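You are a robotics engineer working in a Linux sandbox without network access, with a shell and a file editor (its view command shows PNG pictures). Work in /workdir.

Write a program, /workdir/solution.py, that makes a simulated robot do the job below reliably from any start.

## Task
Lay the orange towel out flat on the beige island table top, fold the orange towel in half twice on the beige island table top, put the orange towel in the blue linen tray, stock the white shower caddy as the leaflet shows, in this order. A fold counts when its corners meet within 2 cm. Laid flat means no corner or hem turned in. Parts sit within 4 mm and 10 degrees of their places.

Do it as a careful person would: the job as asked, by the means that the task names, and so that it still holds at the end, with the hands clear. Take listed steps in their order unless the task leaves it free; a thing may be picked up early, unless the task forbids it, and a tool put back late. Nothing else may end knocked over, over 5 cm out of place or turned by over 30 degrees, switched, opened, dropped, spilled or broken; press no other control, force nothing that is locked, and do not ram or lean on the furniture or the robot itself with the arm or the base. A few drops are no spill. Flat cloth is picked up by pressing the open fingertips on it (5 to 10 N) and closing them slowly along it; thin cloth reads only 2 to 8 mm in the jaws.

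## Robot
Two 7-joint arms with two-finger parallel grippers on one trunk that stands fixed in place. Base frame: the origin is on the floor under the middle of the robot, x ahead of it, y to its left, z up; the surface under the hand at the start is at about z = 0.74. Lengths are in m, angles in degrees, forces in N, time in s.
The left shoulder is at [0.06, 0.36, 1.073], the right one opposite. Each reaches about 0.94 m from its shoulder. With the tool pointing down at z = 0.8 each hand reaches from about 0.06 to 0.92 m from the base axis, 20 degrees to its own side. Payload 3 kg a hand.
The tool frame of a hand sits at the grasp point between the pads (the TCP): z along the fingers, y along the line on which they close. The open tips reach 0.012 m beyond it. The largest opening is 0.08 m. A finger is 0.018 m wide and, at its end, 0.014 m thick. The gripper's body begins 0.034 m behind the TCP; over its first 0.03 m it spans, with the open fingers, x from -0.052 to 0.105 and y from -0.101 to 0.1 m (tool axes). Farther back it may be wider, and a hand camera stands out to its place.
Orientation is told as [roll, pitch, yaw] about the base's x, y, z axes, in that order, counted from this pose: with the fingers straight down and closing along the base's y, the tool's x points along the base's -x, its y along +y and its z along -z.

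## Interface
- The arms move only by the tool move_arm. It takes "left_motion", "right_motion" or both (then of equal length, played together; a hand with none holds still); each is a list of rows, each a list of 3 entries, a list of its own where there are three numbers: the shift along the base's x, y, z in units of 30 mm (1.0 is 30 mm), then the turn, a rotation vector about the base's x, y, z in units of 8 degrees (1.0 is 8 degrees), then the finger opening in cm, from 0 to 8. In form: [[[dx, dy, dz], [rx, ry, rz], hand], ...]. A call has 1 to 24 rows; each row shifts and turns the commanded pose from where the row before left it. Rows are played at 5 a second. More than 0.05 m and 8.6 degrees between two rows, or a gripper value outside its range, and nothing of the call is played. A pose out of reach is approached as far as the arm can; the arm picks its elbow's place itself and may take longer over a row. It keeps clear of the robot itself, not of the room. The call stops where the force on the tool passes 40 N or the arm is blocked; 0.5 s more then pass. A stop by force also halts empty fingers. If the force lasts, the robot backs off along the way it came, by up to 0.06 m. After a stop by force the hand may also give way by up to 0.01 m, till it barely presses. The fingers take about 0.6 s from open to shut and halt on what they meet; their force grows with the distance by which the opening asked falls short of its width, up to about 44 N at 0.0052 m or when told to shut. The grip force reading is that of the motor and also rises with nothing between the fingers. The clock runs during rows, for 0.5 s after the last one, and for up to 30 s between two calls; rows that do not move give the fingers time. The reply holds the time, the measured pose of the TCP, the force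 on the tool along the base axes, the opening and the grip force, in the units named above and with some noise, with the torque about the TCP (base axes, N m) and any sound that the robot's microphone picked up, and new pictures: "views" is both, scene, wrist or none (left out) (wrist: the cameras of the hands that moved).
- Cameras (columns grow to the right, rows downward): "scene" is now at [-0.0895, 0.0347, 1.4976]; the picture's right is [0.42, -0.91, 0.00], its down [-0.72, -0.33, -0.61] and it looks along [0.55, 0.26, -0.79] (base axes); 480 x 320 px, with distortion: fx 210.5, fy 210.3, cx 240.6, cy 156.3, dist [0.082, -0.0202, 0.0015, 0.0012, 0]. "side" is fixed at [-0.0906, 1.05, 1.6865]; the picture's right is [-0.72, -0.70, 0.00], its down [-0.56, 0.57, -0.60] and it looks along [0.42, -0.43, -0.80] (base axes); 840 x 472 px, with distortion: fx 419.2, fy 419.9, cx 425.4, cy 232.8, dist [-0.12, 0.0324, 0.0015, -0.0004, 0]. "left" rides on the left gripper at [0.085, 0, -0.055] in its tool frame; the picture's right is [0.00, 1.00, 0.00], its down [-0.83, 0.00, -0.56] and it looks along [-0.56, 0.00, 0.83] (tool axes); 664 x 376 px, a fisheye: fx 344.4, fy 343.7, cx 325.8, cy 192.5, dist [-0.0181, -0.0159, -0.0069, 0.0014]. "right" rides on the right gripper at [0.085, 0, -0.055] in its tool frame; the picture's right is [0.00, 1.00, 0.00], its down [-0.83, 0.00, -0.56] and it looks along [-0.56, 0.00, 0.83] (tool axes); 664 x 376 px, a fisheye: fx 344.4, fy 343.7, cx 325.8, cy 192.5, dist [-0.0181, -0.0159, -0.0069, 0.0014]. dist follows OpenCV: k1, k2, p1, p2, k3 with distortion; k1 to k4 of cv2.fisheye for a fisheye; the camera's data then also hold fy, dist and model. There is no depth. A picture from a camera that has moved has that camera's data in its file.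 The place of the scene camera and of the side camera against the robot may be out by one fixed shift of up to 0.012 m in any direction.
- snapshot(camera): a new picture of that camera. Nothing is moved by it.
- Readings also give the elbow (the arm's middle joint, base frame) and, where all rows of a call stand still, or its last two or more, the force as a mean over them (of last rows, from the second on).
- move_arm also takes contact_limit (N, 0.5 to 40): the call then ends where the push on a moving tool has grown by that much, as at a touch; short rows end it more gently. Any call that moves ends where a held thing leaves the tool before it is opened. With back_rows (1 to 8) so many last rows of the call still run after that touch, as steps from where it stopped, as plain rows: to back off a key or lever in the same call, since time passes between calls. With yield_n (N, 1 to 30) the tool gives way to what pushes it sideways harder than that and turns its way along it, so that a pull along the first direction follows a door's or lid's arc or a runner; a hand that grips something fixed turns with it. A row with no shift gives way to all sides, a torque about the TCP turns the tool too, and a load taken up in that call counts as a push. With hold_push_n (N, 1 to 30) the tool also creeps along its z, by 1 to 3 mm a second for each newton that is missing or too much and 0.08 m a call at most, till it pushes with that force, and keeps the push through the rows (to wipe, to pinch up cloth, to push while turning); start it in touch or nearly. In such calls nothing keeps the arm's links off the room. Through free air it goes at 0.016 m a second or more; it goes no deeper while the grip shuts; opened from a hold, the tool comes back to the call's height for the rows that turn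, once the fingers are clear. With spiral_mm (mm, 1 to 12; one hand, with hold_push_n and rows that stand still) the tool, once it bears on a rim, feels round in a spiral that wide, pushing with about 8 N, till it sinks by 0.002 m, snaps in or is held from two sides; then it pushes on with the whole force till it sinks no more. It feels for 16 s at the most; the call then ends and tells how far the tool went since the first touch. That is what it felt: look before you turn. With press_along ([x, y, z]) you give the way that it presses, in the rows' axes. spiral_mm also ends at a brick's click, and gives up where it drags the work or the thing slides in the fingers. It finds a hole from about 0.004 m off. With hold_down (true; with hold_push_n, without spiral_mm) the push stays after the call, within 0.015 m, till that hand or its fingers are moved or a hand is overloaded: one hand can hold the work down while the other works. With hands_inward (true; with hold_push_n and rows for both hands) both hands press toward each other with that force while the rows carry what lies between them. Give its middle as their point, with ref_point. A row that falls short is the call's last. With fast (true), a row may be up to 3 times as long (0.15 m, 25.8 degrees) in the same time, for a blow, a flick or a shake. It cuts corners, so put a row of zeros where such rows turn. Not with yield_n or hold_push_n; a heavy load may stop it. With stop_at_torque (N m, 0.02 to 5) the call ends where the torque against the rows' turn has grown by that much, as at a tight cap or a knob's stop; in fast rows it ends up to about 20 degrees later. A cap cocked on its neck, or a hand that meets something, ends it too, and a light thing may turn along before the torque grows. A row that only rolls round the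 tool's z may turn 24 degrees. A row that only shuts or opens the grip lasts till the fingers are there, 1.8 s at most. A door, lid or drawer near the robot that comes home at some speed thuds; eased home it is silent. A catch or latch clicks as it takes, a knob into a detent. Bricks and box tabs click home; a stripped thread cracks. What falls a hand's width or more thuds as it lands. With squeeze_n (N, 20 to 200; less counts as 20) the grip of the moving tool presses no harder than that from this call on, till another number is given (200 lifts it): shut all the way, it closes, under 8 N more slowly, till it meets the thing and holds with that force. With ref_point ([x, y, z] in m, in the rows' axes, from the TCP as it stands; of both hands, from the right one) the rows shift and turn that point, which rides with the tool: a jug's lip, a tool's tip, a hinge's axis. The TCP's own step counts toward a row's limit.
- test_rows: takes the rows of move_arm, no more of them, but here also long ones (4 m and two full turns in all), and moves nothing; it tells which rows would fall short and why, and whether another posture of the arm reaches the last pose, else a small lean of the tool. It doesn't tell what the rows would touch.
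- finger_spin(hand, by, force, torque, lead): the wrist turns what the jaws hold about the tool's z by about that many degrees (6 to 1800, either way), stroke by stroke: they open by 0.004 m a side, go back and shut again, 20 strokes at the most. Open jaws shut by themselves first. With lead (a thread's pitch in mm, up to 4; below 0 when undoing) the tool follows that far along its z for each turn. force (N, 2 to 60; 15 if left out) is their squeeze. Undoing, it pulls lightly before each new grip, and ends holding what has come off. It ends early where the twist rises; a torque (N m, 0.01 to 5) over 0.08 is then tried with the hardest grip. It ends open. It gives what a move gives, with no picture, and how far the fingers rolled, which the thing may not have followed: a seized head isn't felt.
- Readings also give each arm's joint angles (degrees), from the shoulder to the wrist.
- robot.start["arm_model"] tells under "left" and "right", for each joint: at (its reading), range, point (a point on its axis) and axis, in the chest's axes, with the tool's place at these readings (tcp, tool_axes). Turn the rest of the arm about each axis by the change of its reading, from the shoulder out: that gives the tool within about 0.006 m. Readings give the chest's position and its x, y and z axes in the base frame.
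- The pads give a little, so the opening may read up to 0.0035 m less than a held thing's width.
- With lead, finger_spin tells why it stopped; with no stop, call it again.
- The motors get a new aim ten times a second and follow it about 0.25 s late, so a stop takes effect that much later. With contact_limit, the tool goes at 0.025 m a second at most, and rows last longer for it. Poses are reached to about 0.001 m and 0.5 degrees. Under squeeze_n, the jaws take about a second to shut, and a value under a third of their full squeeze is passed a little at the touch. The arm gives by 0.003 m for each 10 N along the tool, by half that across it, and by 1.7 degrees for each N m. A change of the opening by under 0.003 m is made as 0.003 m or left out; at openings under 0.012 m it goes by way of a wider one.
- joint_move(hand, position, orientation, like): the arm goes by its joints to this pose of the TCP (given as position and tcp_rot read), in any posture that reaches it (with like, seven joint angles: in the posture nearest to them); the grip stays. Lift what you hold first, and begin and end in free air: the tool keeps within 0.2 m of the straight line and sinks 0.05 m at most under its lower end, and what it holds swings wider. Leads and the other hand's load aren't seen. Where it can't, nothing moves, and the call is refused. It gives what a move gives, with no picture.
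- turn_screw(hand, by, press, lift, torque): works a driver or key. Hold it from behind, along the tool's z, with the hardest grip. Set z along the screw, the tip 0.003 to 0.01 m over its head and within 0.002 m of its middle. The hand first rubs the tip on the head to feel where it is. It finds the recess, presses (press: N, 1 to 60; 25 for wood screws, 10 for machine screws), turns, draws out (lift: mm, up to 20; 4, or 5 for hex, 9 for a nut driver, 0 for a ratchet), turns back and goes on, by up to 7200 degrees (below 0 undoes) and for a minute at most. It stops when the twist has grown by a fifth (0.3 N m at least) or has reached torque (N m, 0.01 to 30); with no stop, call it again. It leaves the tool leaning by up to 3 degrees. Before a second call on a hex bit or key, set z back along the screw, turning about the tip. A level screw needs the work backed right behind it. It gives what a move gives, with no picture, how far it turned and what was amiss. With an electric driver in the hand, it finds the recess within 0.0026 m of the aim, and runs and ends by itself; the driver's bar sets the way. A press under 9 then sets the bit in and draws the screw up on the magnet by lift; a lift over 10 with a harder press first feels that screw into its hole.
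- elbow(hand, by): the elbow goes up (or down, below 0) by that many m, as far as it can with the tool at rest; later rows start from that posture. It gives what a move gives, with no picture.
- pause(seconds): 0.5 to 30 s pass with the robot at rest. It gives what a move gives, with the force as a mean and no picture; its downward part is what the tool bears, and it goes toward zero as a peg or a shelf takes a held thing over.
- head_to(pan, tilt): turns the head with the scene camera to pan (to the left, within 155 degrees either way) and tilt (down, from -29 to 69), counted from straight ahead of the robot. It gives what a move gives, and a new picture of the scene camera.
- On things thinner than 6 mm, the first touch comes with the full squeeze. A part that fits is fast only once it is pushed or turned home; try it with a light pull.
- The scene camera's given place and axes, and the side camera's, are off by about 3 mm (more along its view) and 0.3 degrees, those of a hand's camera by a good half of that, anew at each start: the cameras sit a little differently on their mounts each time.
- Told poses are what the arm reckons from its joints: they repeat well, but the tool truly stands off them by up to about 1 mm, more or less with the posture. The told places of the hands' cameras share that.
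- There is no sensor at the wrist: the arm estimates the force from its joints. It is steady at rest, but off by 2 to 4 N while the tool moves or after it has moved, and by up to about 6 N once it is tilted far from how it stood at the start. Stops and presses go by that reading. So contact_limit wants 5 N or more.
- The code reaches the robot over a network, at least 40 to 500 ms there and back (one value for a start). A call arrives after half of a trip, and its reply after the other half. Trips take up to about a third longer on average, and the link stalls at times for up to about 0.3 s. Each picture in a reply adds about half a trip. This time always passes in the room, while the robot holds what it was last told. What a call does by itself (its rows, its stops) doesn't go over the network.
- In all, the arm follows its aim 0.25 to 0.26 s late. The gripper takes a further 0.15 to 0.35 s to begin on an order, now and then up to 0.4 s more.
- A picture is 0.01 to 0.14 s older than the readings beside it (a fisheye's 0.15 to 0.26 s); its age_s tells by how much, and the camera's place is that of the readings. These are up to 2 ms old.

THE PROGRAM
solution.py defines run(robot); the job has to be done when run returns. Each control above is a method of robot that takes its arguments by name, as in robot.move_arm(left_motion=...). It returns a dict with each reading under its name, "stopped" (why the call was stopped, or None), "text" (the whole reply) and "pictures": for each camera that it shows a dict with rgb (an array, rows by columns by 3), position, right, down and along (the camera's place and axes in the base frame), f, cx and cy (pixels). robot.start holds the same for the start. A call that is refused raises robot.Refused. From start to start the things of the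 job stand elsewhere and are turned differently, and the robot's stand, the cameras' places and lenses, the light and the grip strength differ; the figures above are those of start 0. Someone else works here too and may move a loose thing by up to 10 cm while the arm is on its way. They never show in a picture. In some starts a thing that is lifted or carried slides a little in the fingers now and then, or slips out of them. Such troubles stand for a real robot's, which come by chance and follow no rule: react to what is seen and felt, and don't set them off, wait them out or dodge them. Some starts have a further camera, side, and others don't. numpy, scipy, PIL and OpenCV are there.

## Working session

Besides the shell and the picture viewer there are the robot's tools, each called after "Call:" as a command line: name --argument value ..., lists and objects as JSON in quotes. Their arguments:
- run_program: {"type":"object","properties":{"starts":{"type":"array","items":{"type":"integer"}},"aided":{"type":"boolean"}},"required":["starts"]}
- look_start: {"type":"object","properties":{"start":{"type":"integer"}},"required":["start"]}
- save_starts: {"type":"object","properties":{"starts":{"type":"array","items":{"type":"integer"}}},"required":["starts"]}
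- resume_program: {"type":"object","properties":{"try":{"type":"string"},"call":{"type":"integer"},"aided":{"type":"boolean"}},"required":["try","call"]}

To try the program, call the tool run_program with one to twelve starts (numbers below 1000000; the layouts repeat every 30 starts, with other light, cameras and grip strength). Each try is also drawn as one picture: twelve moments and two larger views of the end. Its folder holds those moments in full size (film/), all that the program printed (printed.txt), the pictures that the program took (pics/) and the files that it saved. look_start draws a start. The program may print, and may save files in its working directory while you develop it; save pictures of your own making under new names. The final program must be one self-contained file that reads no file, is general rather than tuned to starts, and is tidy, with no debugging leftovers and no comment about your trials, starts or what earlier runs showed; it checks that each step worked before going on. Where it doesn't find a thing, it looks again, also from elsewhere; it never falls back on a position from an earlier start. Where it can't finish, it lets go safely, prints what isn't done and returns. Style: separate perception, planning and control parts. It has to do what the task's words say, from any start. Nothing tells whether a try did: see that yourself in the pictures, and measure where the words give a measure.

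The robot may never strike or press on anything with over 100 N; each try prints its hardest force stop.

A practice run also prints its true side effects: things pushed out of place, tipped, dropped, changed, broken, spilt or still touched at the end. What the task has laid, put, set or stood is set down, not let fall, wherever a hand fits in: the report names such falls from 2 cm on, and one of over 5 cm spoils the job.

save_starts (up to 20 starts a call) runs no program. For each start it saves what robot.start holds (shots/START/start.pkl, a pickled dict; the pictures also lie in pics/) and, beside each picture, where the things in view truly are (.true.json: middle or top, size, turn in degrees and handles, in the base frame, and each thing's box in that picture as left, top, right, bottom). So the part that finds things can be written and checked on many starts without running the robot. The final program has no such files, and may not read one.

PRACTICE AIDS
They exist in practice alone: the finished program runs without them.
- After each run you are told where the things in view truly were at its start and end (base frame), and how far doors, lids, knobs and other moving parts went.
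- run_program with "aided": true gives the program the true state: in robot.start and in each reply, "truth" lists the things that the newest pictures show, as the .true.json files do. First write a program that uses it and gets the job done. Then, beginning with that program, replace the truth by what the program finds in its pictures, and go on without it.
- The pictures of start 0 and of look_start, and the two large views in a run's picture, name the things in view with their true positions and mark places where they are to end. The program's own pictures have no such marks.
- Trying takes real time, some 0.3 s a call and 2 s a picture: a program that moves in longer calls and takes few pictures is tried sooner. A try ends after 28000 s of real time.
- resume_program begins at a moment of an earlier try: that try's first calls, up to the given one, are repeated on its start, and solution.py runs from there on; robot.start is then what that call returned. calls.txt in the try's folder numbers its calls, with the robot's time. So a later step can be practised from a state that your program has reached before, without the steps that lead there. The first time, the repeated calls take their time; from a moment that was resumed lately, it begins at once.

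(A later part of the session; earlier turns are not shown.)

```bash
cd /workdir; cat src/b_see.py
```

```text
# ======================================================================================================
# Perception
# ======================================================================================================

# Colours as directions and least strengths in the plane (log red/green, log blue/green), counted from
# the table's own beige, so that neither brightness nor colour cast matters.
COLOURS = {"pink": (3, 78, 0.155), "purple": (56, 90, 0.45), "blue": (108, 152, 0.40), "green": (192, 228, 0.40),
           "yellow": (256, 287, 0.33), "orange": (289, 340, 0.30)}
BEIGE = np.array([0.06, -0.155])


class View:
    """A picture of a hand camera, with its geometry and its colours."""

    def __init__(self, picture, opening, mount=np.zeros(6)):
        self.rgb = np.asarray(picture["rgb"])
        u, _, vt = np.linalg.svd(np.array([picture["right"], picture["down"], picture["along"]], float))
        self.told = np.array(picture["position"], float), u @ vt
        self.focal = np.array([picture["f"], picture["fy"]])
        self.middle = np.array([picture["cx"], picture["cy"]])
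        self.distortion = np.array(picture["dist"], float)
        self.remount(mount)
        self.usable = self._usable(opening)
        self._measure_colours()

    def remount(self, mount):
        """Correct the camera's told pose by a shift and a turn in its own axes."""
        place, axes = self.told
        self.place, self.axes = place + mount[:3] @ axes, turn(mount[3:]).T @ axes

    def _stretch(self, angle):
        square = np.minimum(angle, 1.35) ** 2
        return 1 + square * np.polyval(self.distortion[::-1], square)

    def _pixels(self, local):
        off_axis = np.hypot(local[..., 0], local[..., 1]) + 1e-12
        angle = np.arctan2(off_axis, local[..., 2])
        return local[..., :2] * (angle * self._stretch(angle) / off_axis)[..., None] * self.focal + self.middle

    def project(self, points):
        return self._pixels((points - self.place) @ self.axes.T)

    def rays(self, pixels):
        flat = (pixels - self.middle) / self.focal
        radius = norm(flat) + 1e-12
        angle = radius
        for _ in range(8):
            angle = radius / self._stretch(angle)
        return np.concatenate([flat * (np.sin(angle) / radius)[..., None], np.cos(angle)[..., None]], -1) @ self.axes

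    def on_level(self, pixels, z):
        rays = self.rays(pixels)
        return self.place + rays * ((z - self.place[2]) / np.minimum(rays[..., 2], -1e-3))[..., None]

    def sample(self, image, points):
        """Values of a one-channel image where the points appear; 0 outside the picture."""
        pixels = self.project(points)
        return ndimage.map_coordinates(image, [pixels[..., 1], pixels[..., 0]], np.float32, order=1)

    def shows(self, points, solids=()):
        """Which points lie in the picture with neither the fingers nor one of the solids before them."""
        seen = self.sample(self.usable, points) > 0.99
        if solids:
            sight = points[:, None] + unit(self.place - points)[:, None] * np.arange(0.002, 0.13, 0.004)[:, None]
            seen &= clearance(sight, solids).min(1) > 0
        return seen

    def _usable(self, opening):
        """The part of the picture that is not taken by the lens's rim or the hand's own fingers."""
        height, width = self.rgb.shape[:2]
        columns, rows = np.meshgrid(np.arange(width), np.arange(height))
        usable = (norm((np.dstack([columns, rows]) - self.middle) / self.focal) < 1.0).astype(np.uint8)
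        for side, section in itertools.product((-1, 1), FINGER):
            points = section * (1, side, 1) + Y * side * opening / 2
            hull = cv2.convexHull(np.round(self._pixels((points - CAMERA_PLACE) @ CAMERA_AXES.T)).astype(np.int32))
            cv2.fillConvexPoly(usable, hull, 0)
        return cv2.erode(usable, np.ones((11, 11), np.uint8), borderType=cv2.BORDER_CONSTANT, borderValue=0)

    def _measure_colours(self):
        smooth = cv2.GaussianBlur(self.rgb.astype(np.float32), (0, 0), 0.8) + 3
        self.grey = self.rgb.astype(np.float32).mean(2)
        chroma = np.log(smooth[..., ::2] / smooth[..., 1:2])
        table = (norm(chroma - BEIGE) < 0.09) & (smooth[..., 1] > 110) & (self.usable > 0)
        enough = table.sum() > 5000
        self.chroma = chroma - (np.median(chroma[table], 0) if enough else BEIGE)
        self.light = smooth[..., 1] / (np.median(smooth[..., 1][table]) if enough else 180.0)
        self.strength = norm(self.chroma) * (smooth.max(2) > 35)
        self.hue = np.degrees(np.arctan2(self.chroma[..., 1], self.chroma[..., 0])) % 360

    def mask(self, colour):
        low, high, least = COLOURS[colour]
        mask = ((self.hue > low) & (self.hue < high) & (self.strength > least)).astype(np.uint8) & self.usable
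        if colour == "pink":
            mask &= (self.hue < 50) | (cv2.dilate(self.mask("purple"), np.ones((15, 15), np.uint8)) == 0)
        return cv2.morphologyEx(mask, cv2.MORPH_OPEN, np.ones((3, 3), np.uint8))

    def bare_table(self):
        return ((self.strength < 0.11) & (self.chroma[..., 1] < 0.06) & (self.light > 0.5)).astype(np.uint8) & self.usable


class Plan:
    """A level grid over the table, for laying pictures out as if seen from straight above."""

    def __init__(self, low, high, step, z):
        self.low, self.step = np.array(low[:2], float), step
        self.points = lattice(np.arange(low[0], high[0], step), np.arange(low[1], high[1], step), [z])[:, :, 0]

    def share(self, views, image_of):
        """For each cell: the share of the views seeing it that mark it, and the number that see it."""
        seen = sum(view.sample(view.usable, self.points) for view in views)
        marked = sum(view.sample(image_of(view), self.points) for view in views)
        return marked / np.maximum(seen, 0.5), seen

    def place(self, cells):
        """Places of (column, row) pairs, the way OpenCV gives them."""
        return self.low + np.asarray(cells, float)[..., ::-1] * self.step

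    def lookup(self, image, points):
        cells = (np.asarray(points)[..., :2] - self.low) / self.step
        return ndimage.map_coordinates(image.astype(np.float32), [cells[..., 0], cells[..., 1]], order=1)


# ---- The towel, the tray and the table's edge --------------------------------------------------------

def largest_patch(view, colour):
    """The pixels round the largest patch of a colour."""
    mask = view.mask(colour)
    if mask.sum() > 500:
        mask &= view.strength > 0.45 * np.percentile(view.strength[mask > 0], 60)
    pixels = max(cv2.findContours(mask, cv2.RETR_EXTERNAL, cv2.CHAIN_APPROX_NONE)[0], key=cv2.contourArea, default=None)
    if pixels is None or cv2.contourArea(pixels) < 1200:
        raise Trouble(f"no large {colour} thing is in view")
    return pixels[:, 0]


class Outline:
    """The rim of the largest patch of a colour, laid on a level, as points 1 mm apart that run to the left."""

    def __init__(self, view, colour, z):
        self.view, pixels = view, largest_patch(view, colour)
        points = view.on_level(ndimage.gaussian_filter1d(pixels.astype(float), 1.2, axis=0, mode="wrap"), z).clip(-2, 2)
        hidden = cv2.dilate(1 - view.usable, np.ones((7, 7), np.uint8))[pixels[:, 1], pixels[:, 0]]
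        run = np.append(0, np.cumsum(norm(np.diff(points, axis=0))))
        marks = np.arange(0, run[-1], 0.001)
        self.points = np.column_stack([np.interp(marks, run, column) for column in points.T])
        self.hidden = np.interp(marks, run, hidden) > 0
        self.area = np.cross(self.points, np.roll(self.points, -1, 0))[:, 2].sum() / 2
        if self.area < 0:
            self.points, self.hidden, self.area = self.points[::-1], self.hidden[::-1], -self.area
        self.middle = (self.points.min(0) + self.points.max(0)) / 2

    def corners(self, arm=30):
        """The pointed places, judged by chords of so many mm, sharpest first: (tip, heading inward, angle)."""
        ahead, behind = (unit(np.roll(self.points, shift, 0) - self.points) for shift in (-arm, arm))
        angles = np.degrees(np.arctan2(np.cross(ahead, behind)[:, 2], (ahead * behind).sum(1))) % 360
        pointed = (angles == ndimage.minimum_filter1d(angles, 2 * arm, mode="wrap")) & (angles < 150)
        pointed &= ~ndimage.maximum_filter1d(self.hidden, arm, mode="wrap")
        return [(self.points[index], heading(ahead[index] + behind[index]), angles[index])
                for index in sorted(np.nonzero(pointed)[0], key=angles.__getitem__)]

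    def tip_away_from(self, place):
        """The rim's farthest point from a place, and the heading from it into the patch."""
        index = norm((self.points - place)[:, :2]).argmax()
        if self.hidden[index]:
            raise Trouble("the towel's end is out of view")
        sides = self.points.take([index - 35, index + 35], 0, mode="wrap")
        return self.points[index], heading(unit(sides - self.points[index]).sum(0))


class Rectangle:
    """The rectangle whose sides follow an outline; its x is the axis nearest to the base's x."""

    def __init__(self, outline):
        angle = wrap(cv2.minAreaRect(outline.points[:, :2].astype(np.float32))[2], 90)
        for _ in range(3):
            self.rotation = turn(angle * Z)
            local = (outline.points @ self.rotation)[:, :2]
            low, high = local.min(0), local.max(0)
            self.extent = high - low
            shares = (local - (low + high) / 2) / self.extent
            sides, slopes = [], []
            for axis, sign in itertools.product((0, 1), (-1, 1)):
                side = local[(sign * shares[:, axis] > 0.2) & (np.abs(shares[:, 1 - axis]) < 0.38)]
                if len(side) < 20:
                    raise Trouble("the outline is no rectangle")
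                sides.append(np.median(side[:, axis]))
                slopes.append(np.polyfit(side[:, 1 - axis], side[:, axis], 1)[0] * (1 if axis else -1))
            angle += np.degrees(np.average(slopes, weights=np.repeat(self.extent[::-1] ** 2, 2)))
        self.yaw, sides = heading(self.rotation[:, 0]), np.reshape(sides, (2, 2))
        self.size = sides[:, 1] - sides[:, 0]
        self.middle = self.rotation @ at_height(sides.mean(1), outline.middle[2])
        self.corners = self.middle + np.array([at_height(self.size / 2 * signs, 0) for signs in
                                               ((-1, -1), (1, -1), (1, 1), (-1, 1))]) @ self.rotation.T
        self.corner_gaps = norm(self.corners[:, None] - outline.points).min(1)
        self.bulge = np.abs(Solid(self.middle, (*self.size / 2, 1), self.rotation).distance(outline.points)).max()
        self.whole = not outline.hidden.any()


def hanging_length(view, held):
    """How far the towel hangs down from the point where it is held, seen from its right."""
    rays = view.rays(largest_patch(view, "orange").astype(float))
    heights = view.place[2] + rays[:, 2] * (held[1] - view.place[1]) / np.maximum(rays[:, 1], 0.05)
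    return float(np.clip(held[2] - heights.min(), 0.3, np.hypot(TOWEL_LENGTH, TOWEL_WIDTH) - 0.025))


def front_edge(view, tray):
    """The x at which the table begins, from the step from the dark floor to the beige top before the tray."""
    front = tray.corners[:, 0].min()
    plan = Plan((front - 0.16, tray.middle[1] - 0.05), (front - 0.008, tray.middle[1] + 0.3), 0.001, TABLE_Z)
    seen = view.sample(view.usable, plan.points) > 0.99
    rises = np.diff(view.sample(view.light, plan.points), axis=0) * (seen[1:] & seen[:-1])
    rises = ndimage.gaussian_filter1d(np.median(rises, 1), 1.5)
    if rises.max() < 0.02:
        raise Trouble("the table's front edge is not in view")
    return plan.points[rises.argmax(), 0, 0]


# ---- The items for the caddy -------------------------------------------------------------------------

def colour_patches(view, colour):
    """The patches of a colour small enough to be (part of) an item, and the mask of the larger ones."""
    count, labels, stats, centres = cv2.connectedComponentsWithStats(view.mask(colour))
    distance = norm(view.on_level(centres[1:], BOARD_Z + 0.03) - view.place)
    large = stats[1:, 2:4].max(1) / view.focal[0] * distance > 0.16
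    small = np.isin(labels, np.arange(1, count)[~large & (stats[1:, 4] >= 12)])
    return labels * small, np.isin(labels, np.arange(1, count)[large])


class Silhouette:
    """An item's coloured part in one view, as planes through the camera that touch it all round."""

    def __init__(self, view, item, near, radius):
        self.view, self.normals = view, np.empty((0, 3))
        labels = colour_patches(view, item.colour)[0]
        self.mask = (labels > 0).astype(np.uint8)
        rows, columns = np.nonzero(labels)
        rays = view.rays(np.stack([columns, rows], -1).astype(float))
        close = norm(np.cross(rays, near - view.place)) < radius
        index = labels[rows, columns]
        own = np.bincount(index, close, labels.max() + 1) > 0.5 * np.bincount(index, minlength=labels.max() + 1)
        rays = rays[own[index]]
        if len(rays) < 40:
            return
        ahead = unit(rays.mean(0))
        across = unit(np.cross(ahead, view.axes[1]))
        angles = np.radians(np.arange(0, 360, 10.0))[:, None]
        outward = np.cos(angles) * across + np.sin(angles) * np.cross(ahead, across)
        slopes = (rays / (rays @ ahead)[:, None] @ outward.T).max(0) + 0.2 / view.focal[0]
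        self.normals = unit(outward - slopes[:, None] * ahead)


def fit_pose(item, pose, silhouettes, freedoms, others, spreads=(0.003, 0.0)):
    """Move a pose till the item's hull touches the planes of the silhouettes.

    Each row of freedoms is a shift and a turn by one standard deviation.  Returns the pose and the
    misfit, from 0 (all planes are touched) to 1.
    """
    amounts, moved, misfit = np.zeros(len(freedoms)), pose, 1.0
    for spread in spreads:
        hull = item.hull @ moved[1].T + moved[0]
        hiding = [*others, *(part.placed(moved) for part in item.trim)]
        planes = []
        for silhouette in silhouettes:
            view = silhouette.view
            normals = silhouette.normals[view.shows(hull, hiding)[(hull @ silhouette.normals.T).argmax(0)]]
            noise = np.full(len(normals), 0.0002 + 0.8 * norm(moved[0] - view.place) / view.focal[0])
            planes.append(np.column_stack([normals, normals @ view.place, noise]))
        planes = np.vstack(planes)
        if len(planes) < 8:
            return moved, 1.0
        normals, offsets, noise = planes[:, :3], planes[:, 3], planes[:, 4]
        for _ in range(6):
            arms = item.hull @ moved[1].T
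            arms = arms[(arms @ normals.T).argmax(0)]
            gaps = ((arms + moved[0]) * normals).sum(1) - offsets
            slopes = np.hstack([normals, np.radians(np.cross(arms, normals))]) @ freedoms.T
            weights = 1 / (spread ** 2 + noise ** 2 + gaps ** 2)
            amounts -= np.linalg.solve(slopes.T * weights @ slopes + np.eye(len(amounts)),
                                       slopes.T @ (weights * gaps) + amounts)
            motion = amounts @ freedoms
            moved = pose[0] + motion[:3], turn(motion[3:]) @ pose[1]
        misfit = np.mean(gaps ** 2 / (gaps ** 2 + 4 * noise ** 2))
    return moved, misfit


def paint_misfit(item, pose, silhouettes, others):
    """Share of the item's visible surface that lacks the colour, or has it where the label should be."""
    spots, normals = item.spots @ pose[1].T + pose[0], item.spot_normals @ pose[1].T
    hiding = [*others, *(part.placed(pose) for part in item.trim)]
    wrong = []
    for silhouette in silhouettes:
        view = silhouette.view
        seen = ((unit(view.place - spots) * normals).sum(1) > 0.35) & view.shows(spots, hiding)
        wrong.extend((view.sample(silhouette.mask, spots[seen]) > 0.5) != item.spot_tinted[seen])
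    return np.mean(wrong) if wrong else 0.0


def bristle_texture(item, pose, views):
    """How strongly the brightness ripples along the strip where the bristles would be."""
    strip = lattice(np.arange(-0.026, 0.026, 0.0013), [0.0], item.height / 2 - np.array([0.003, 0.005, 0.007]))
    strip = strip[:, 0] @ pose[1].T + pose[0] + Z * 0.005
    ripples = [np.median(np.abs(np.diff(np.log(view.sample(view.grey, strip).mean(1) + 10), 2)))
               for view in views if view.shows(strip.reshape(-1, 3)).all()]
    return np.mean(ripples) if ripples else 0.0


def is_upright(pose, within=3.0):
    return pose[1][2, 2] > np.cos(np.radians(within))


def levelled(item, rotation):
    """The nearest rotation in which the item rests on level ground."""
    up = rotation[2]
    if item.round:
        level = Z * np.sign(up[2]) if abs(up[2]) > 0.7 else unit(up * (1, 1, 0))
    else:
        level = np.sign(up) * (np.abs(up) == np.abs(up).max())
    axis = np.cross(rotation @ level, Z)
    return turn(unit(axis) * np.degrees(np.arcsin(norm(axis)))) @ rotation


def resting(item, place, rotation, ground):
    return at_height(place, ground + item.reach_down(rotation)), rotation


SLIDING = np.diag([0.03, 0.03, 0, 0, 0, 30])[[0, 1, 5]]
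LEANING = np.diag([0.03, 0.03, 0.002, 10, 10, 30])


def settle(item, pose, silhouettes, others):
    """The best fit with the item level on the table, level on the board, or leaning on the board's edge."""
    rotation = levelled(item, pose[1])
    level, misfit = min((fit_pose(item, resting(item, pose[0], rotation, ground), silhouettes, SLIDING, others)
                         for ground in (TABLE_Z, BOARD_Z)), key=lambda fit: fit[1])
    leaning = fit_pose(item, level, silhouettes, LEANING, others)[0]
    leaning, leaning_misfit = fit_pose(item, resting(item, *leaning, TABLE_Z), silhouettes, LEANING, others)
    tilt = norm(turn_between(levelled(item, leaning[1]), leaning[1]))
    return (leaning, leaning_misfit) if 5 < tilt < 35 and leaning_misfit < misfit - 0.06 else (level, misfit)


def refine_item(item, pose, views, others):
    """The item's pose if the views, and the last one in particular, show it near the given one; else None."""
    silhouettes = [Silhouette(view, item, pose[0], item.height * 0.7) for view in views]
    found, misfit = settle(item, pose, silhouettes, others)
    latest = fit_pose(item, found, silhouettes[-1:], SLIDING * 1e-6, others, (0.0,))[1]
    sound = max(misfit, latest) < 0.5 and paint_misfit(item, found, silhouettes, others) < 0.3
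    return found if sound and norm(found[0] - pose[0]) < 0.02 else None


def likely_places(item, views, low, high):
    """The places that lie close to a patch of the item's colour in the most views."""
    points = lattice(np.arange(low[0], high[0], 0.008), np.arange(low[1], high[1], 0.008),
                     np.arange(TABLE_Z + 0.012, BOARD_Z + item.height * 0.7, 0.01)).reshape(-1, 3)
    scores = np.zeros(len(points))
    for view in views:
        labels, large = colour_patches(view, item.colour)
        apart = view.sample(ndimage.distance_transform_edt(labels == 0), points) * norm(points - view.place) / view.focal[0]
        scores += view.sample(view.usable & ~large, points) * (np.exp(-(apart / 0.02) ** 2) - 0.25) * labels.any()
    places = []
    while len(places) < 3 and scores.max() > 1.0:
        near = norm(points - points[scores.argmax()]) < 0.06
        places.append(points[near & (scores > 0.8 * scores.max())].mean(0))
        scores[near] = 0
    return places


def find_item(item, views, low, high, others):
    """Search the region for an item in any of the ways in which it can rest; None if it is not there."""
    best = 0.75, None
    for place in likely_places(item, views, low, high):
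        silhouettes = [Silhouette(view, item, place, item.height * 0.9) for view in views]
        if sum(len(silhouette.normals) > 0 for silhouette in silhouettes) < 2:
            continue
        fits = []
        for rest in item.rests:
            span = 180 if not item.round else 360 if rest[2, 2] < 0.5 else 1
            for yaw in range(0, span, 45):
                start = resting(item, place, turn(yaw * Z) @ rest, (TABLE_Z + BOARD_Z) / 2)
                pose, misfit = fit_pose(item, start, silhouettes, SLIDING, others, (0.012, 0.003))
                fits.append((misfit + paint_misfit(item, pose, silhouettes, others), pose))
        for _, start in sorted(fits, key=lambda fit: fit[0])[:4]:
            pose, misfit = settle(item, start, silhouettes, others)
            misfit += paint_misfit(item, pose, silhouettes, others)
            if misfit < best[0]:
                best = misfit, pose
    return best[1] if best[1] is None or item.round else top_side_up(item, best[1], views)


def top_side_up(item, pose, views):
    """Of the two poses that give a block the same silhouettes, the one with its top at the right end."""
    flipped = pose[0] - pose[1][:, 2] * item.bristles, pose[1] @ turn(180 * Y)
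    if abs(pose[1][2, 2]) > 0.7:
        return pose if pose[1][2, 2] > 0 else flipped
    return max(pose, flipped, key=lambda either: bristle_texture(item, either, views) if item.bristles else 0)


# ---- The caddy ---------------------------------------------------------------------------------------

def caddy_rims():
    """Points on the pockets' rims in the caddy's frame, and at each the direction into the pocket."""
    points, inward = [], []
    for item in ITEMS:
        middle, half = at_height(item.pocket, 0), item.size[1::-1] / 2 + POCKET_PLAY
        if item.round:
            spokes = [toward(angle) for angle in range(0, 360, 15)]
            points += [middle + spoke * half[0] for spoke in spokes]
            inward += [-spoke for spoke in spokes]
            continue
        for side in (-1, 1):
            for along in np.linspace(-0.85, 0.85, 9):
                points.append(middle + X * side * half[0] + Y * along * half[1])
                inward.append(-X * side)
            for along in np.linspace(-0.6, 0.6, 4):
                points.append(middle + Y * side * half[1] + X * along * half[0])
                inward.append(-Y * side)
    return np.array(points), np.array(inward)


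RIM_POINTS, RIM_INWARD = caddy_rims()


def spot_caddy(views, low, high):
    """Rough pose of the caddy, by matching its white top and dark pockets; None if nothing matches."""
    plan = Plan(low, high, 0.003, CADDY_TOP_Z)
    whiteness = plan.share(views, lambda view: np.clip(view.light - 2 * view.strength, 0, 1.3) * view.usable)[0]
    cells = lattice(*[np.arange(-38, 39) * plan.step] * 2, [0.0])[:, :, 0]
    holes = [Solid(at_height(item.pocket, 0), (*(item.size[1::-1] / 2 + POCKET_PLAY), 1), round_=item.round)
             for item in ITEMS]
    best = 0.45, None
    for yaw in range(-90, 91, 5):
        local = cells @ turn(yaw * Z)
        outside = Solid((0, 0, 0), (*CADDY_SIZE[:2] / 2, 1)).distance(local)
        white = (outside < 0) & (clearance(local, holes) > 0)
        template = np.where(outside < 0.006, white - white[outside < 0.006].mean(), 0).astype(np.float32)
        scores = cv2.matchTemplate(whiteness.astype(np.float32), template, cv2.TM_CCORR) / (template ** 2).sum()
        _, score, _, cell = cv2.minMaxLoc(scores)
        if score > best[0] * 0.5 and (best[1] is None or score > best[0]):
            best = score, (at_height(plan.place(np.array(cell) + 38), CADDY_TOP_Z), turn(yaw * Z))
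    return best[1]


def rim_pixels(view, caddy, others, search):
    """Which rim points the view shows as a step from bright to dark, and the pixels of these steps."""
    points, inward = RIM_POINTS @ caddy[1].T + caddy[0], RIM_INWARD @ caddy[1].T
    step = 0.00025
    offsets = np.arange(-search - 0.001, search + 0.001, step)
    lines = points[:, None] + inward[:, None] * offsets[:, None]
    drops = -ndimage.gaussian_filter1d(view.sample(view.grey, lines), 0.0006 / step, axis=1, order=1, mode="nearest")
    peak = drops[:, 4:-4].argmax(1) + 4
    before, top, after = (drops[np.arange(len(peak)), peak + shift] for shift in (-1, 0, 1))
    offset = offsets[peak] + step * np.clip(0.5 * (before - after) / np.minimum(before - 2 * top + after, -1e-6), -1, 1)
    found = points + inward * offset[:, None]
    good = (top > 2.0) & (top >= np.maximum(before, after)) & (view.sample(view.strength, found) < 0.3)
    for shift in (-0.002, 0.002):
        good &= view.shows(found + inward * shift, others)
    return np.nonzero(good)[0], view.project(found[good])


def fit_caddy(caddy, views, others, mount, calibrate=False):
    """Refine the caddy's pose on its rims and, if asked, the camera's mount with it.

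    Returns the pose and the mount, or None if the rims are not where they should be.
    """
    scale = np.array([0.02, 0.02, 10, 0.0003] + [0.0015] * 3 + [0.2] * 3)
    start, first_mount = caddy, mount

    def apply(amounts):
        change = np.pad(amounts, (0, 10 - len(amounts))) * scale
        for view in views:
            view.remount(first_mount + change[4:])
        return (start[0] + at_height(change, 0), turn(change[2] * Z) @ start[1]), first_mount + change[4:], change[3]

    def gaps(amounts, rims):
        (middle, rotation), _, bloom = apply(amounts)
        return np.concatenate([(((view.on_level(pixels, middle[2]) - middle) @ rotation - RIM_POINTS[index])
                                * RIM_INWARD[index]).sum(1) - bloom for view, (index, pixels) in zip(views, rims)])

    def costs(amounts, rims, spread):
        return np.concatenate([np.arcsinh(gaps(amounts, rims) / spread), amounts])

    amounts = np.zeros(10 if calibrate else 4)
    for search, spread in ((0.007, 0.002), (0.003, 0.0007), (0.0015, 0.0004)):
        rims = [rim_pixels(view, caddy, others, search) for view in views]
        if sum(len(index) for index, _ in rims) < 20:
            break
        amounts = optimize.least_squares(costs, amounts, args=(rims, spread), diff_step=1e-4, max_nfev=15).x
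        caddy, mount, _ = apply(amounts)
    else:
        expected = sum(view.shows(RIM_POINTS @ caddy[1].T + caddy[0], others).sum() for view in views)
        if (np.abs(gaps(amounts, rims)) < 0.0008).sum() > max(18, 0.45 * expected):
            return caddy, mount
    apply(amounts * 0)
    return None
```

```bash
cd /workdir; cat src/c_plan.py src/d_arms.py
```

```text
# ======================================================================================================
# Planning
# ======================================================================================================

SHOULDERS = {LEFT: np.array([0.06, 0.36, 1.073]), RIGHT: np.array([0.06, -0.36, 1.073])}
INWARD = {LEFT: -1, RIGHT: 1}
OTHER = {LEFT: RIGHT, RIGHT: LEFT}
SHORTEST_SPAN, LONGEST_SPAN = 0.245, 0.70
MOST_TWIST = 152.0
SIGHT_ANGLE = 23.0


# ---- What the arms can reach -------------------------------------------------------------------------

def span(hand, pose):
    """The distance from the shoulder to the wrist that a pose asks for."""
    along = pose[1][:, 2]
    back = SHOULDERS[hand] - (pose[0] - 0.207 * along)
    return np.hypot(back @ along, norm(np.cross(back, along)) - 0.088)


def middle_yaw(hand, place):
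    """The yaw at which the last joint stands in the middle of its range."""
    return heading(place - SHOULDERS[hand]) + 45 * INWARD[hand]


def lean_and_yaw(hand, pose):
    """A pose's rotation as a lean (a rotation vector) after a yaw that the wrist reaches without a full turn."""
    along = pose[1][:, 2]
    lean = unit(np.cross(-Z, along)) * np.degrees(np.arccos(np.clip(-along[2], -1, 1)))
    middle = middle_yaw(hand, pose[0])
    return lean, middle + wrap(heading(-(turn(-lean) @ pose[1])[:, 0]) - middle)


def strain(hand, pose):
    """By how many m the pose stretches or cramps the arm too much; 0 if it is in easy reach."""
    length = span(hand, pose)
    return max(0.0, length - LONGEST_SPAN, SHORTEST_SPAN - length)


def twist(hand, pose):
    return abs(lean_and_yaw(hand, pose)[1] - middle_yaw(hand, pose[0]))


def eased(hand, place, yaw):
    """The pose at a place that leans least, away from the shoulder or toward it, and is in easy reach."""
    middle = middle_yaw(hand, place)
    upright = tool(middle + np.clip(wrap(yaw - middle), -MOST_TWIST, MOST_TWIST))
    axis = unit(np.cross(-Z, place - SHOULDERS[hand]))
    poses = ((place, turn(axis * lean) @ upright) for lean in sorted(range(-50, 61, 2), key=abs))
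    return min(poses, key=lambda pose: strain(hand, pose))


def pressing(hand, place, yaw, freedom=45):
    """A pose in reach with both fingertips level, as near as can be to upright at that yaw."""
    def cost(option):
        pose = place, tool(yaw + option[0], option[1])
        return abs(option[0]) / 30 + abs(option[1]) / 15 + 300 * strain(hand, pose) + max(0, twist(hand, pose) - MOST_TWIST)

    change, pitch = min(itertools.product(range(-freedom, freedom + 1, 15), range(-25, 41, 5)), key=cost)
    return place, tool(yaw + change, pitch)


def apart(middle, gap, splay=0.0):
    """Poses of both hands at the ends of a line along y, facing each other and turned by splay to the robot."""
    return {hand: eased(hand, middle - Y * INWARD[hand] * gap / 2, INWARD[hand] * (90 + splay)) for hand in INWARD}


def along_crease(middle, gap, pitch=0.0, yaw=0.0):
    """Poses of both hands on a crease, their fingers pitched toward the robot as far as both arms allow."""
    line = toward(yaw + 90)

    def poses(option):
        return {hand: (middle - line * side * gap / 2, turn(line * option[0]) @ tool(yaw + 90 * side, -lean))
                for (hand, side), lean in zip(INWARD.items(), option[1:])}

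    def cost(option):
        return abs(option[0] - pitch) + 0.7 * sum(option[1:]) + 3000 * sum(strain(*each) for each in poses(option).items())

    return poses(min(itertools.product(np.arange(-20, 56, 5), (3, 9, 15), (3, 9, 15)), key=cost))


def viewpoint(hand, target, yaw, distance, slant=0.0):
    """A pose whose camera has the target in the clear part of its picture, seen as steeply as reach allows."""
    def pose(angle):
        rotation = tool(yaw, SIGHT_ANGLE - angle)
        return target - rotation @ (turn(-SIGHT_ANGLE * Y) @ Z * distance + CAMERA_PLACE), rotation

    return min(map(pose, np.arange(slant, slant + 45, 3)), key=lambda either: strain(hand, either))


def rows_between(hand, start, end, count):
    """So many poses from after start up to end; the wrist goes the way round that it can."""
    (lean0, yaw0), (lean1, yaw1) = lean_and_yaw(hand, start), lean_and_yaw(hand, end)
    return [(start[0] + (end[0] - start[0]) * share, turn(lean0 + (lean1 - lean0) * share) @ tool(yaw0 + (yaw1 - yaw0) * share))
            for share in np.arange(1, count + 1) / count]


def rows_needed(hand, start, end, step, angle_step):
    """How many rows it takes to keep each within the step and the angle step."""
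    poses = [start, *rows_between(hand, start, end, 6)]
    angle = 6 * max(norm(turn_between(a[1], b[1])) for a, b in zip(poses, poses[1:]))
    return max(1, int(np.ceil(max(norm(end[0] - start[0]) / step, angle / angle_step))))


def raised(pose, height):
    return pose[0] + Z * height, pose[1]


class Table:
    """Where the work goes on: the front edge, the tray, and the free lane for the towel to the tray's left."""

    def __init__(self, edge, tray):
        self.edge, self.tray = edge, tray
        self.lane = tray.corners[:, 1].max() + TOWEL_WIDTH / 2 + 0.028

    def spot(self, ahead, aside, z):
        """The point so far beyond the front edge and to the left of the lane's middle."""
        return np.array([self.edge + ahead, self.lane + aside, z])

    def rest(self, hand):
        """A pose that keeps the hand out of the lane and out of the other camera's way."""
        return eased(hand, self.spot(0.14, -0.33 * INWARD[hand], 1.02), 45 * INWARD[hand])


# ======================================================================================================
# Control
# ======================================================================================================

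OPEN, SHUT = 0.08, 0.0
EASY_POSTURES = {LEFT: [0, 0, 0, 110, 0, 70, 0], RIGHT: [45, 10, 0, 110, 0, 60, 0]}


class Arms:
    """The robot's two arms, driven by poses."""

    def __init__(self, robot):
        self.robot, self.reading = robot, robot.start
        self.grips = {hand: OPEN if self.opening(hand) > 0.02 else SHUT for hand in INWARD}
        self.mounts = {hand: np.zeros(6) for hand in INWARD}

    def pose(self, hand):
        roll, pitch, yaw = self.reading[hand + "_tcp_rot"]
        return np.array(self.reading[hand + "_position"], float), tool(yaw, pitch, roll)

    def place(self, hand):
        return self.pose(hand)[0]

    def opening(self, hand):
        return self.reading[hand + "_opening"]

    def holds(self, hand):
        return self.grips[hand] == SHUT and self.opening(hand) > 0.002

    def _call(self, control, **arguments):
        try:
            return getattr(self.robot, control)(**arguments)
        except self.robot.Refused as refusal:
            raise Trouble(f"{control} was refused: {refusal}") from refusal

    def _rows(self, hand, poses, grips):
        return [[((b[0] - a[0]) / 0.03).tolist(), (turn_between(a[1], b[1]) / 8).tolist(), float(grip) * 100]
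                for a, b, grip in zip([self.pose(hand), *poses], poses, grips)]

    def _play(self, rows, **options):
        """Play the rows of one or both hands; returns why they were stopped, or None."""
        for first in range(0, len(next(iter(rows.values()))), 24):
            self.reading = self._call("move_arm", **options,
                                      **{hand + "_motion": own[first:first + 24] for hand, own in rows.items()})
            if self.reading["stopped"]:
                break
        return self.reading["stopped"]

    def move(self, *goals, step=0.045, grip=None, within=0.025, **options):
        """Go through the goals, each a dict of hands and poses.  Returns whether a contact limit ended it."""
        hands = list(goals[0])
        paths = {hand: [self.pose(hand)] for hand in hands}
        for goal in goals:
            count = max(rows_needed(hand, paths[hand][-1], goal[hand], step, 8.2) for hand in hands)
            for hand in hands:
                paths[hand] += rows_between(hand, paths[hand][-1], goal[hand], count)
        if grip is not None:
            self.grips.update(dict.fromkeys(hands, grip))
        holding = [hand for hand in hands if self.holds(hand) and grip is None]
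        stop = self._play({hand: self._rows(hand, path[1:], itertools.repeat(self.grips[hand]))
                           for hand, path in paths.items()}, **options)
        for hand in holding:
            if not self.holds(hand):
                raise Trouble(f"the {hand} hand lost what it held")
        if stop and "contact_limit" in options and "as was asked" in stop:
            return True
        if stop:
            raise Trouble(stop)
        for hand in hands:
            if norm(self.place(hand) - goals[-1][hand][0]) > within:
                raise Trouble(f"the {hand} hand fell short of its goal")
        return False

    def follow(self, hand, *poses, **options):
        return self.move(*({hand: pose} for pose in poses), **options)

    def fingers(self, hands, grips, **options):
        """Stand still for one row for each of the openings."""
        self.grips.update(dict.fromkeys(hands, grips[-1]))
        return self._play({hand: self._rows(hand, [self.pose(hand)] * len(grips), grips) for hand in hands}, **options)

    def wait(self, hand, rows):
        self.fingers([hand], [self.grips[hand]] * rows)

    def travel(self, goal, height=0.92, **options):
        """Go to the goal by way of a height at which the hands clear everything on the table."""
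        def lifted(poses):
            return {hand: raised(pose, max(0.0, height - pose[0][2])) for hand, pose in poses.items()}

        start = {hand: self.pose(hand) for hand in goal}
        stops = [lifted(poses) for poses in (start, goal) if any(pose[0][2] < height - 0.005 for pose in poses.values())]
        self.move(*stops, goal, **options)

    def unwind(self, hand, pose):
        """Go to a pose in free air, bringing the elbow and the wrist back to an easy posture."""
        self.travel({hand: raised(self.pose(hand), max(0.0, 0.95 - self.place(hand)[2]))}, within=0.1)
        angles = Rotation.from_matrix(pose[1] @ tool()).as_euler("xyz", degrees=True)
        try:
            self.reading = self._call("joint_move", hand=hand, position=pose[0].tolist(), orientation=angles.tolist(),
                                      like=EASY_POSTURES[hand])
        except Trouble:
            self.follow(hand, pose, within=0.1)

    def reaches(self, hand, poses):
        """Whether the arm would get through these poses from where it stands."""
        path = [self.pose(hand)]
        for pose in poses:
            path += rows_between(hand, path[-1], pose, rows_needed(hand, path[-1], pose, 1.0, 75.0))
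        rows = self._rows(hand, path[1:25], itertools.repeat(self.grips[hand]))
        return "fall short" not in self._call("test_rows", **{hand + "_motion": rows})["text"]

    def look(self, hand):
        picture = self._call("snapshot", camera=hand)["pictures"][hand]
        return View(picture, self.opening(hand), self.mounts[hand])

    def look_from(self, hand, pose, **options):
        self.travel({hand: pose}, within=0.1, **options)
        self.wait(hand, 1)
        return self.look(hand)


def survey_table(arms):
    """Find the tray and the table's front edge."""
    for ahead, aside in ((0.52, -0.1), (0.5, 0.2), (0.55, -0.45), (0.7, -0.2)):
        target = np.array([ahead, aside, TRAY_RIM_Z])
        try:
            for _ in range(3):
                outline = Outline(arms.look_from(RIGHT, viewpoint(RIGHT, target, 90, 0.42), grip=OPEN), "blue", TRAY_RIM_Z)
                if norm(outline.middle - target) < 0.05 and not outline.hidden.any():
                    tray = Rectangle(outline)
                    if np.abs(tray.size - TRAY_SIZE).max() < 0.02:
                        return Table(front_edge(outline.view, tray), tray)
                target = outline.middle
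        except Trouble as trouble:
            print(f"Looking again for the tray: {trouble}")
    raise Trouble("the linen tray was not found")
```

```bash
cd /workdir; cat src/e_towel.py src/z_dev.py dev/x1.py
```

```text
class TowelWork:
    """Laying the towel flat, folding it and putting it in the tray."""

    LAYER = 0.004
    FINGERTIP = 0.0135

    def __init__(self, arms, table):
        self.arms, self.table, self.spot = arms, table, table.spot

    # ---- Small skills --------------------------------------------------------------------------------

    def look(self, near, distance=0.48, z=TABLE_Z + 0.004):
        """The towel's outline from above, by the hand that gets the steeper view."""
        arms = self.arms
        for _ in range(3):
            poses = {hand: viewpoint(hand, at_height(near, z), 90 * side, distance) for hand, side in INWARD.items()}
            hand = min(poses, key=lambda either: INWARD[either] * poses[either][1][1, 2] + 0.1 * (either == RIGHT))
            arms.travel({hand: poses[hand], OTHER[hand]: self.table.rest(OTHER[hand])}, grip=OPEN, within=0.1)
            outline = Outline(arms.look(hand), "orange", z)
            if not outline.hidden.any():
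                break
            near = outline.middle
        return outline

    def pinch(self, poses, layers=1, opening=0.055):
        """Press the open fingertips on the cloth and close them along it, till they hold all its layers."""
        arms, hands = self.arms, list(poses)
        poses = {hand: (at_height(place, TABLE_Z + self.FINGERTIP + layers * 0.0046), rotation)
                 for hand, (place, rotation) in poses.items()}
        arms.travel({hand: raised(pose, 0.06) for hand, pose in poses.items()}, height=0.88, grip=opening, within=0.012)
        for attempt in range(3):
            arms.move({hand: raised(pose, 0.012) for hand, pose in poses.items()}, poses, grip=opening, within=0.015)
            arms.fingers(hands, [opening] * (2 + layers) + [SHUT] * 2, hold_push_n=(8, 10, 15, 20)[layers - 1] + 3 * attempt)
            if all(arms.opening(hand) > (layers - 0.3) * self.LAYER for hand in hands):
                return
            arms.fingers(hands, [SHUT, opening, opening], hold_push_n=6)
            arms.move({hand: raised(arms.pose(hand), 0.02) for hand in hands})
            opening = min(OPEN, opening + 0.008)
        raise Trouble("the fingers did not get hold of the cloth")

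    def pinch_corner(self, hand, tip, inward):
        self.pinch({hand: pressing(hand, tip + toward(inward) * 0.028, inward)})

    def release(self, hands, openings=(0.04,)):
        self.arms.fingers(hands, openings)
        self.arms.move({hand: raised(self.arms.pose(hand), 0.08) for hand in hands}, within=0.05)

    def stretch(self, goal):
        """Move the hands apart till the cloth between them is taut; returns their distance."""
        self.arms.move(goal, contact_limit=5, within=0.05)
        return norm(self.arms.place(LEFT) - self.arms.place(RIGHT))

    def slide(self, start, end, yaw, turn_by=0.0, layers=1):
        """Press the open fingertips on the cloth and take it along over the table."""
        arms = self.arms
        start, end = (at_height(place, TABLE_Z + self.FINGERTIP + layers * 0.0046) for place in (start, end))
        hand = min(INWARD, key=lambda either: strain(either, (end, tool())) + 0.01 * (either == RIGHT))
        yaw = min(yaw, yaw - 180, yaw + 180, key=lambda either: abs(either + turn_by / 2 - middle_yaw(hand, end)))
        first = (start, tool(yaw) if turn_by else pressing(hand, end, yaw, 0)[1])
        arms.travel({hand: raised(first, 0.06), OTHER[hand]: self.table.rest(OTHER[hand])}, height=0.88, grip=OPEN)
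        arms.follow(hand, raised(first, 0.012), first)
        push = 2 + 2 * layers
        arms.fingers([hand], [OPEN] * 3, hold_push_n=push)
        arms.follow(hand, (at_height(end, arms.place(hand)[2]), turn(turn_by * Z) @ first[1]), step=0.01, hold_push_n=push)
        arms.follow(hand, raised(arms.pose(hand), 0.08), within=0.05)

    def gather(self):
        """Lay whatever cloth the hands hold down in the lane, and let go."""
        arms = self.arms
        hands = [hand for hand in INWARD if arms.holds(hand)]
        for hand in set(INWARD) - set(hands):
            arms.fingers([hand], [OPEN])
            arms.unwind(hand, self.table.rest(hand))
        if hands:
            def goal(ahead, z):
                middle = self.spot(ahead, 0, z)
                return apart(middle, 0.2) if len(hands) == 2 else {hands[0]: eased(hands[0], middle, 90 * INWARD[hands[0]])}

            arms.move({hand: raised(arms.pose(hand), max(0.0, 1.0 - arms.place(hand)[2])) for hand in hands},
                      goal(0.25, 1.25), goal(0.3, 1.15), goal(0.12, 0.80), within=0.1)
            self.release(hands)

    # ---- Laying it flat ------------------------------------------------------------------------------

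    def take_diagonal(self, outline):
        """Hang the towel by a corner, trail its lowest corner on the table and take that too."""
        arms, spot = self.arms, self.spot
        corners = [(tip, inward) for tip, inward, _ in outline.corners()
                   if tip[1] > self.table.lane - 0.13 and tip[0] > self.table.edge
                   and not strain(LEFT, pressing(LEFT, at_height(tip, TABLE_Z + 0.015), inward))]
        if not corners:
            raise Trouble("no corner of the towel is in reach")
        arms.travel({RIGHT: self.table.rest(RIGHT)})
        self.pinch_corner(LEFT, *corners[0])
        top, watch = spot(0.15, -0.10, 1.33), spot(0.15, -0.10, 0.90)
        arms.follow(LEFT, raised(arms.pose(LEFT), 0.06))
        arms.move({LEFT: eased(LEFT, spot(0.2, -0.03, 1.0), lean_and_yaw(LEFT, arms.pose(LEFT))[1]), RIGHT: arms.pose(RIGHT)},
                  {LEFT: eased(LEFT, top, -90), RIGHT: viewpoint(RIGHT, watch, 90, 0.42, 65)}, within=0.05)
        arms.wait(LEFT, 4)
        length = hanging_length(arms.look(RIGHT), arms.place(LEFT))
        held = spot(0.14, 0.5 * length - 0.10, TABLE_Z + 0.66 * length)
        arms.follow(LEFT, eased(LEFT, at_height(top, TABLE_Z + length + 0.03), -90), eased(LEFT, held, -90), step=0.03)
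        view = arms.look_from(RIGHT, viewpoint(RIGHT, spot(0.14, -0.04, TABLE_Z), 90, 0.30, 20))
        self.pinch_corner(RIGHT, *Outline(view, "orange", TABLE_Z + 0.005).tip_away_from(held + Y * 0.3))
        return length

    def take_short_hem(self, length):
        """Lay the stretched diagonal down so that the free corners spread out, and take the nearer one."""
        arms, spot = self.arms, self.spot
        line = turn(20 * X) @ Y

        def diagonal(ahead, z, size, aside=-0.265):
            end = spot(ahead, aside, z)
            return {RIGHT: eased(RIGHT, end, 90), LEFT: eased(LEFT, end + line * size, -90)}

        arms.move({RIGHT: eased(RIGHT, at_height(arms.place(RIGHT), 0.88) - Y * 0.06, 90), LEFT: raised(arms.pose(LEFT), 0.04)},
                  diagonal(0.32, 1.03, length - 0.09, -0.24))
        size = self.stretch(diagonal(0.32, 1.02, length + 0.06, -0.315)) - 0.02
        arms.move(*(diagonal(ahead, z, size) for ahead, z in ((0.35, 0.97), (0.34, 0.92), (0.23, 0.81), (0.10, 0.80))), step=0.03)
        held = arms.place(RIGHT)
        arms.follow(LEFT, eased(LEFT, at_height(held + Y * (size - 0.05) - X * 0.04, 0.90), -90),
                    eased(LEFT, at_height(held + Y * (size - 0.08) - X * 0.06, 0.84), -90))
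        self.release([LEFT], [0.06])
        view = arms.look_from(LEFT, viewpoint(LEFT, spot(0.2, -0.05, TABLE_Z), -90, 0.34, 20), grip=OPEN)
        flaps = [(abs(norm((tip - held)[:2]) - 0.255), tip, inward)
                 for tip, inward, angle in Outline(view, "orange", TABLE_Z + 0.004).corners()
                 if angle < 120 and tip[0] > held[0] + 0.05 and tip[1] > self.table.lane - 0.135]
        miss, tip, inward = min(flaps, key=lambda flap: flap[0], default=(1, None, None))
        if miss > 0.06:
            raise Trouble("the corner next to the held one does not show")
        self.pinch_corner(LEFT, tip, inward)

    def draw_over_edge(self):
        """Hang the towel by its short hem before the table and draw it up over the front edge."""
        arms, spot = self.arms, self.spot
        arms.move(apart(spot(0.2, -0.14, 0.92), 0.2, 25), apart(spot(0.2, -0.09, 1.1), 0.18), apart(spot(0.17, -0.03, 1.29), 0.18),
                  within=0.05)
        arms.wait(LEFT, 3)
        gap = self.stretch(apart(spot(0.17, 0, 1.29), 0.32)) - 0.006
        if gap > 0.29:
            raise Trouble("the hands do not hold the two ends of a short hem")
        arms.move(apart(spot(-0.04, 0, 1.27), gap), step=0.03)
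        arms.wait(LEFT, 3)
        farthest = max(ahead for ahead in np.arange(0.2, 0.44, 0.01)
                       if all(pose[1][2, 2] < -0.93 for pose in apart(spot(ahead, 0, 0.765), gap, SPLAY).values()))
        arc = [spot(radius * np.cos(np.radians(angle)), 0, TABLE_Z + radius * np.sin(np.radians(angle)))
               for angle, radius in ((95, 0.34), (70, 0.31), (45, 0.30), (22, 0.31))]
        arms.move(*(apart(middle, gap, SPLAY * index / 3) for index, middle in enumerate(arc)),
                  apart(spot(farthest - 0.03, 0, 0.785), gap, SPLAY), apart(spot(farthest, 0, 0.764), gap, SPLAY), step=0.03)
        self.release(list(INWARD))

    def pull_in(self, outline):
        """Slide a towel that hangs over the front edge fully onto the table."""
        far = np.percentile(outline.points[:, 0], 92)
        shift = self.table.edge + TOWEL_LENGTH + 0.012 - far
        reach = max(x for x in np.arange(0.4, 1.0, 0.01) for hand in INWARD
                    if not strain(hand, (np.array([x, self.table.lane, 0.755]), tool(0, -20))))
        start = np.array([min(far - 0.04, reach - shift), outline.middle[1], 0])
        self.slide(start, start + X * shift + Y * (self.table.lane - start[1]), 0)

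    # ---- Folding it ----------------------------------------------------------------------------------

    def fold(self, sheet, layers, aside):
        """Pinch up the middle line, let both halves hang before the table and draw them up over its edge."""
        arms, spot = self.arms, self.spot
        half, gap = sheet.size[0] / 2, max(0.178, sheet.size[1] - 0.056)
        self.pinch(along_crease(at_height(sheet.middle, 0.76), gap, yaw=sheet.yaw), layers, 0.05 if layers == 1 else 0.06)
        top, low, pitch = TABLE_Z + half + 0.04, 0.828, 50

        def crease(ahead, z, angle):
            return along_crease(spot(ahead, aside, z), gap, angle)

        arms.move(along_crease(at_height(sheet.middle, 0.85), gap, yaw=sheet.yaw), crease(sheet.middle[0] - self.table.edge, top, 0),
                  crease(0.07, top, 30), crease(-0.03, top, pitch), step=0.03)
        arms.move(crease(-0.03, low + 0.01, pitch), step=0.04)
        arms.move(*(crease(ahead, low, pitch) for ahead in np.linspace(0.015, half + 0.02, 4)), step=0.02)
        arms.move(crease(half + 0.06, 0.785, 20), crease(half + 0.085, 0.768 + 0.004 * layers, 10), step=0.03)
        self.release(list(INWARD), [0.03])
        return spot(half / 2 + 0.085, aside, 0)

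    def turn_quarter(self, sheet):
        """Turn the once folded towel so that its hems point to the tray."""
        self.slide(sheet.middle, self.spot(0.2, 0.02, 0), sheet.yaw - 90, 94 - sheet.yaw, layers=2)
        return self.spot(0.2, 0.02, 0)

    # ---- Putting it away -----------------------------------------------------------------------------

    def put_in_tray(self, stack):
        """Take all four layers at the hems and draw the stack over the tray's front wall."""
        arms, tray = self.arms, self.table.tray
        inward = stack.rotation[:, 1]
        grip = stack.middle - inward * (stack.size[1] / 2 - 0.033)
        arms.travel({LEFT: self.table.rest(LEFT)})
        self.pinch({RIGHT: pressing(RIGHT, grip, stack.yaw, 0)}, layers=4, opening=OPEN)
        start, yaw = arms.pose(RIGHT), tray.yaw + 90

        def over_tray(ahead, z):
            return eased(RIGHT, at_height(tray.middle + tray.rotation[:, 0] * ahead, z), yaw)

        arms.follow(RIGHT, (at_height(grip + inward * 0.03, 0.86), start[1]),
                    eased(RIGHT, at_height(grip + inward * 0.08, 1.02), stack.yaw), over_tray(-0.12, 1.02),
                    over_tray(-0.225, 1.02), step=0.03)
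        arms.follow(RIGHT, *(over_tray(*each) for each in ((-0.225, 0.86), (-0.19, 0.83), (-0.07, 0.825), (0.115, 0.815))), step=0.025)
        arms.follow(RIGHT, *(over_tray(*each) for each in ((0.11, 0.80), (0.08, 0.778), (0.075, 0.767))), step=0.015)
        self.release([RIGHT], [0.02, 0.04, 0.06, OPEN])



# ---------------- dev ----------------
import os, pickle, time, traceback, functools
np.set_printoptions(precision=3, suppress=True, linewidth=200)
_log = open('log.txt', 'w'); _T0 = time.time()
START = int(os.getcwd().split('start')[-1]) if 'start' in os.getcwd() else 0
def print(*a): _log.write(' '.join(str(x) for x in a) + '\n'); _log.flush()
class Spy:
    def __init__(s, r): s.r = r; s.start = r.start; s.Refused = r.Refused; s.n = 0; s.truth = {}; s.last = r.start; s.tag = ''
    def __getattr__(s, name):
        def call(**kw):
            out = getattr(s.r, name)(**kw); s.n += 1
            if 'time' in out and 'left_position' in out: s.last = out
            if name in ('move_arm', 'joint_move'):
                hs = [h for h in ('left', 'right') if h + '_motion' in kw or kw.get('hand') == h]
                print(f'  {s.n} t={out["time"]:.0f}', name[0], {k: v for k, v in kw.items() if 'motion' not in k and name == 'move_arm'} or '',
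                      *[f'{h[0]}: {out[h+"_position"]} {out[h+"_tcp_rot"]} F{out[h+"_ft_force"]} o={out[h+"_opening"]} j={[round(j) for j in out[h+"_joint angles"]]}' for h in hs], out['stopped'] or '')
            if name == 'test_rows': print(f'  {s.n} test', out['text'][:200])
            if out.get('pictures'):
                cam = next(iter(out['pictures'])); tr = {t['name']: t for t in out.get('truth') or [] if 'centre' in t}; s.truth.update(tr)
                pickle.dump(dict(pictures=dict(out['pictures']), truth=out.get('truth'), opening=s.last.get(cam + '_opening'), reading={k: v for k, v in s.last.items() if k.startswith(('left', 'right'))}, mount=np.array(ARMS[0].mounts[cam]) if ARMS and cam in ('left', 'right') else None), open(f'snap_{s.n:03d}_{cam}_{s.tag}.pkl', 'wb'))
                t = tr.get('orange towel')
                print(f'  {s.n} snap {cam} {s.tag}', *( [t['own_corners'], t['lies_open'], t['top_z']] if t and s.tag[:2] != 'c_' else []))
            return out
        return call
ARMS = []; SPY = []
def brief(v):
    if isinstance(v, Rectangle): return f'Rect(mid={v.middle[:2]} yaw={v.yaw:.1f} size={v.size*1000} ext={v.extent*1000} gaps={v.corner_gaps*1000} bulge={v.bulge*1000:.1f} whole={v.whole})'
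    if isinstance(v, Outline): return f'Outline(mid={v.middle[:2]} area={v.area/0.141:.3f} hidden={v.hidden.sum()})'
    if isinstance(v, Item): return v.colour
    if isinstance(v, Table): return f'Table(edge={v.edge:.4f} lane={v.lane:.4f} {brief(v.tray)})'
    if isinstance(v, tuple) and len(v) == 2 and getattr(v[1], 'shape', 0) == (3, 3):
        return f'P({np.round(v[0],4).tolist()} z={np.round(v[1][:,2],2).tolist()} x={heading(v[1][:,0]):.1f})'
    if isinstance(v, dict): return '{' + ', '.join(f'{brief(k)}: {brief(x)}' for k, x in v.items()) + '}'
    if isinstance(v, (list, tuple)): return '[' + ', '.join(brief(x) for x in v[:8]) + ']'
    if isinstance(v, float): return f'{v:.4f}'
    return str(v) if isinstance(v, (np.ndarray, str, int, type(None))) else type(v).__name__
def trace(cls, prefix=''):
    for name, f in list(vars(cls).items()):
        if callable(f) and not name.startswith('_') and not isinstance(f, staticmethod):
            def w(self, *a, _f=f, _n=name, **k):
                old = SPY[0].tag; SPY[0].tag = prefix + _n
                print(f'> {_n}', *map(brief, a), *[f'{x}={brief(y)}' for x, y in k.items()], f'real={time.time()-_T0:.0f}')
                try: r = _f(self, *a, **k)
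                except Trouble as e: print(f'! {_n}: {e}'); raise
                finally: SPY[0].tag = old
                if r is not None: print(f'< {_n}', brief(r))
                return r
            setattr(cls, name, w)
_init = Arms.__init__
def _i(self, robot): _init(self, robot); ARMS.append(self)
Arms.__init__ = _i
trace(TowelWork)
if 'CaddyWork' in globals(): trace(CaddyWork, 'c_')
def rect(o):
    try: r = Rectangle(o); print('RECT', brief(r)); return r
    except Trouble as e: print('RECT none')
_real_run = globals().get('run')
def run(robot):
    spy = Spy(robot); SPY.append(spy)
    try: (globals().get('trial') or _real_run)(spy)
    except Exception: print(traceback.format_exc())
    print('END', spy.last['time'], f'real={time.time()-_T0:.0f}')
SPLAY = (0, 40)[START // 30 % 2]
def trial(robot):
    arms = Arms(robot); table = survey_table(arms); print(brief(table), 'SPLAY', SPLAY)
    w = TowelWork(arms, table)
    o = w.look(table.spot(0.24, 0.03, 0))
    print(o.corners())
    w.take_short_hem(w.take_diagonal(o)); w.draw_over_edge()
    o = w.look(table.spot(0.2, 0, 0)); rect(o)
    w.pull_in(o)
    o = w.look(table.spot(0.245, 0, 0)); rect(o)
```

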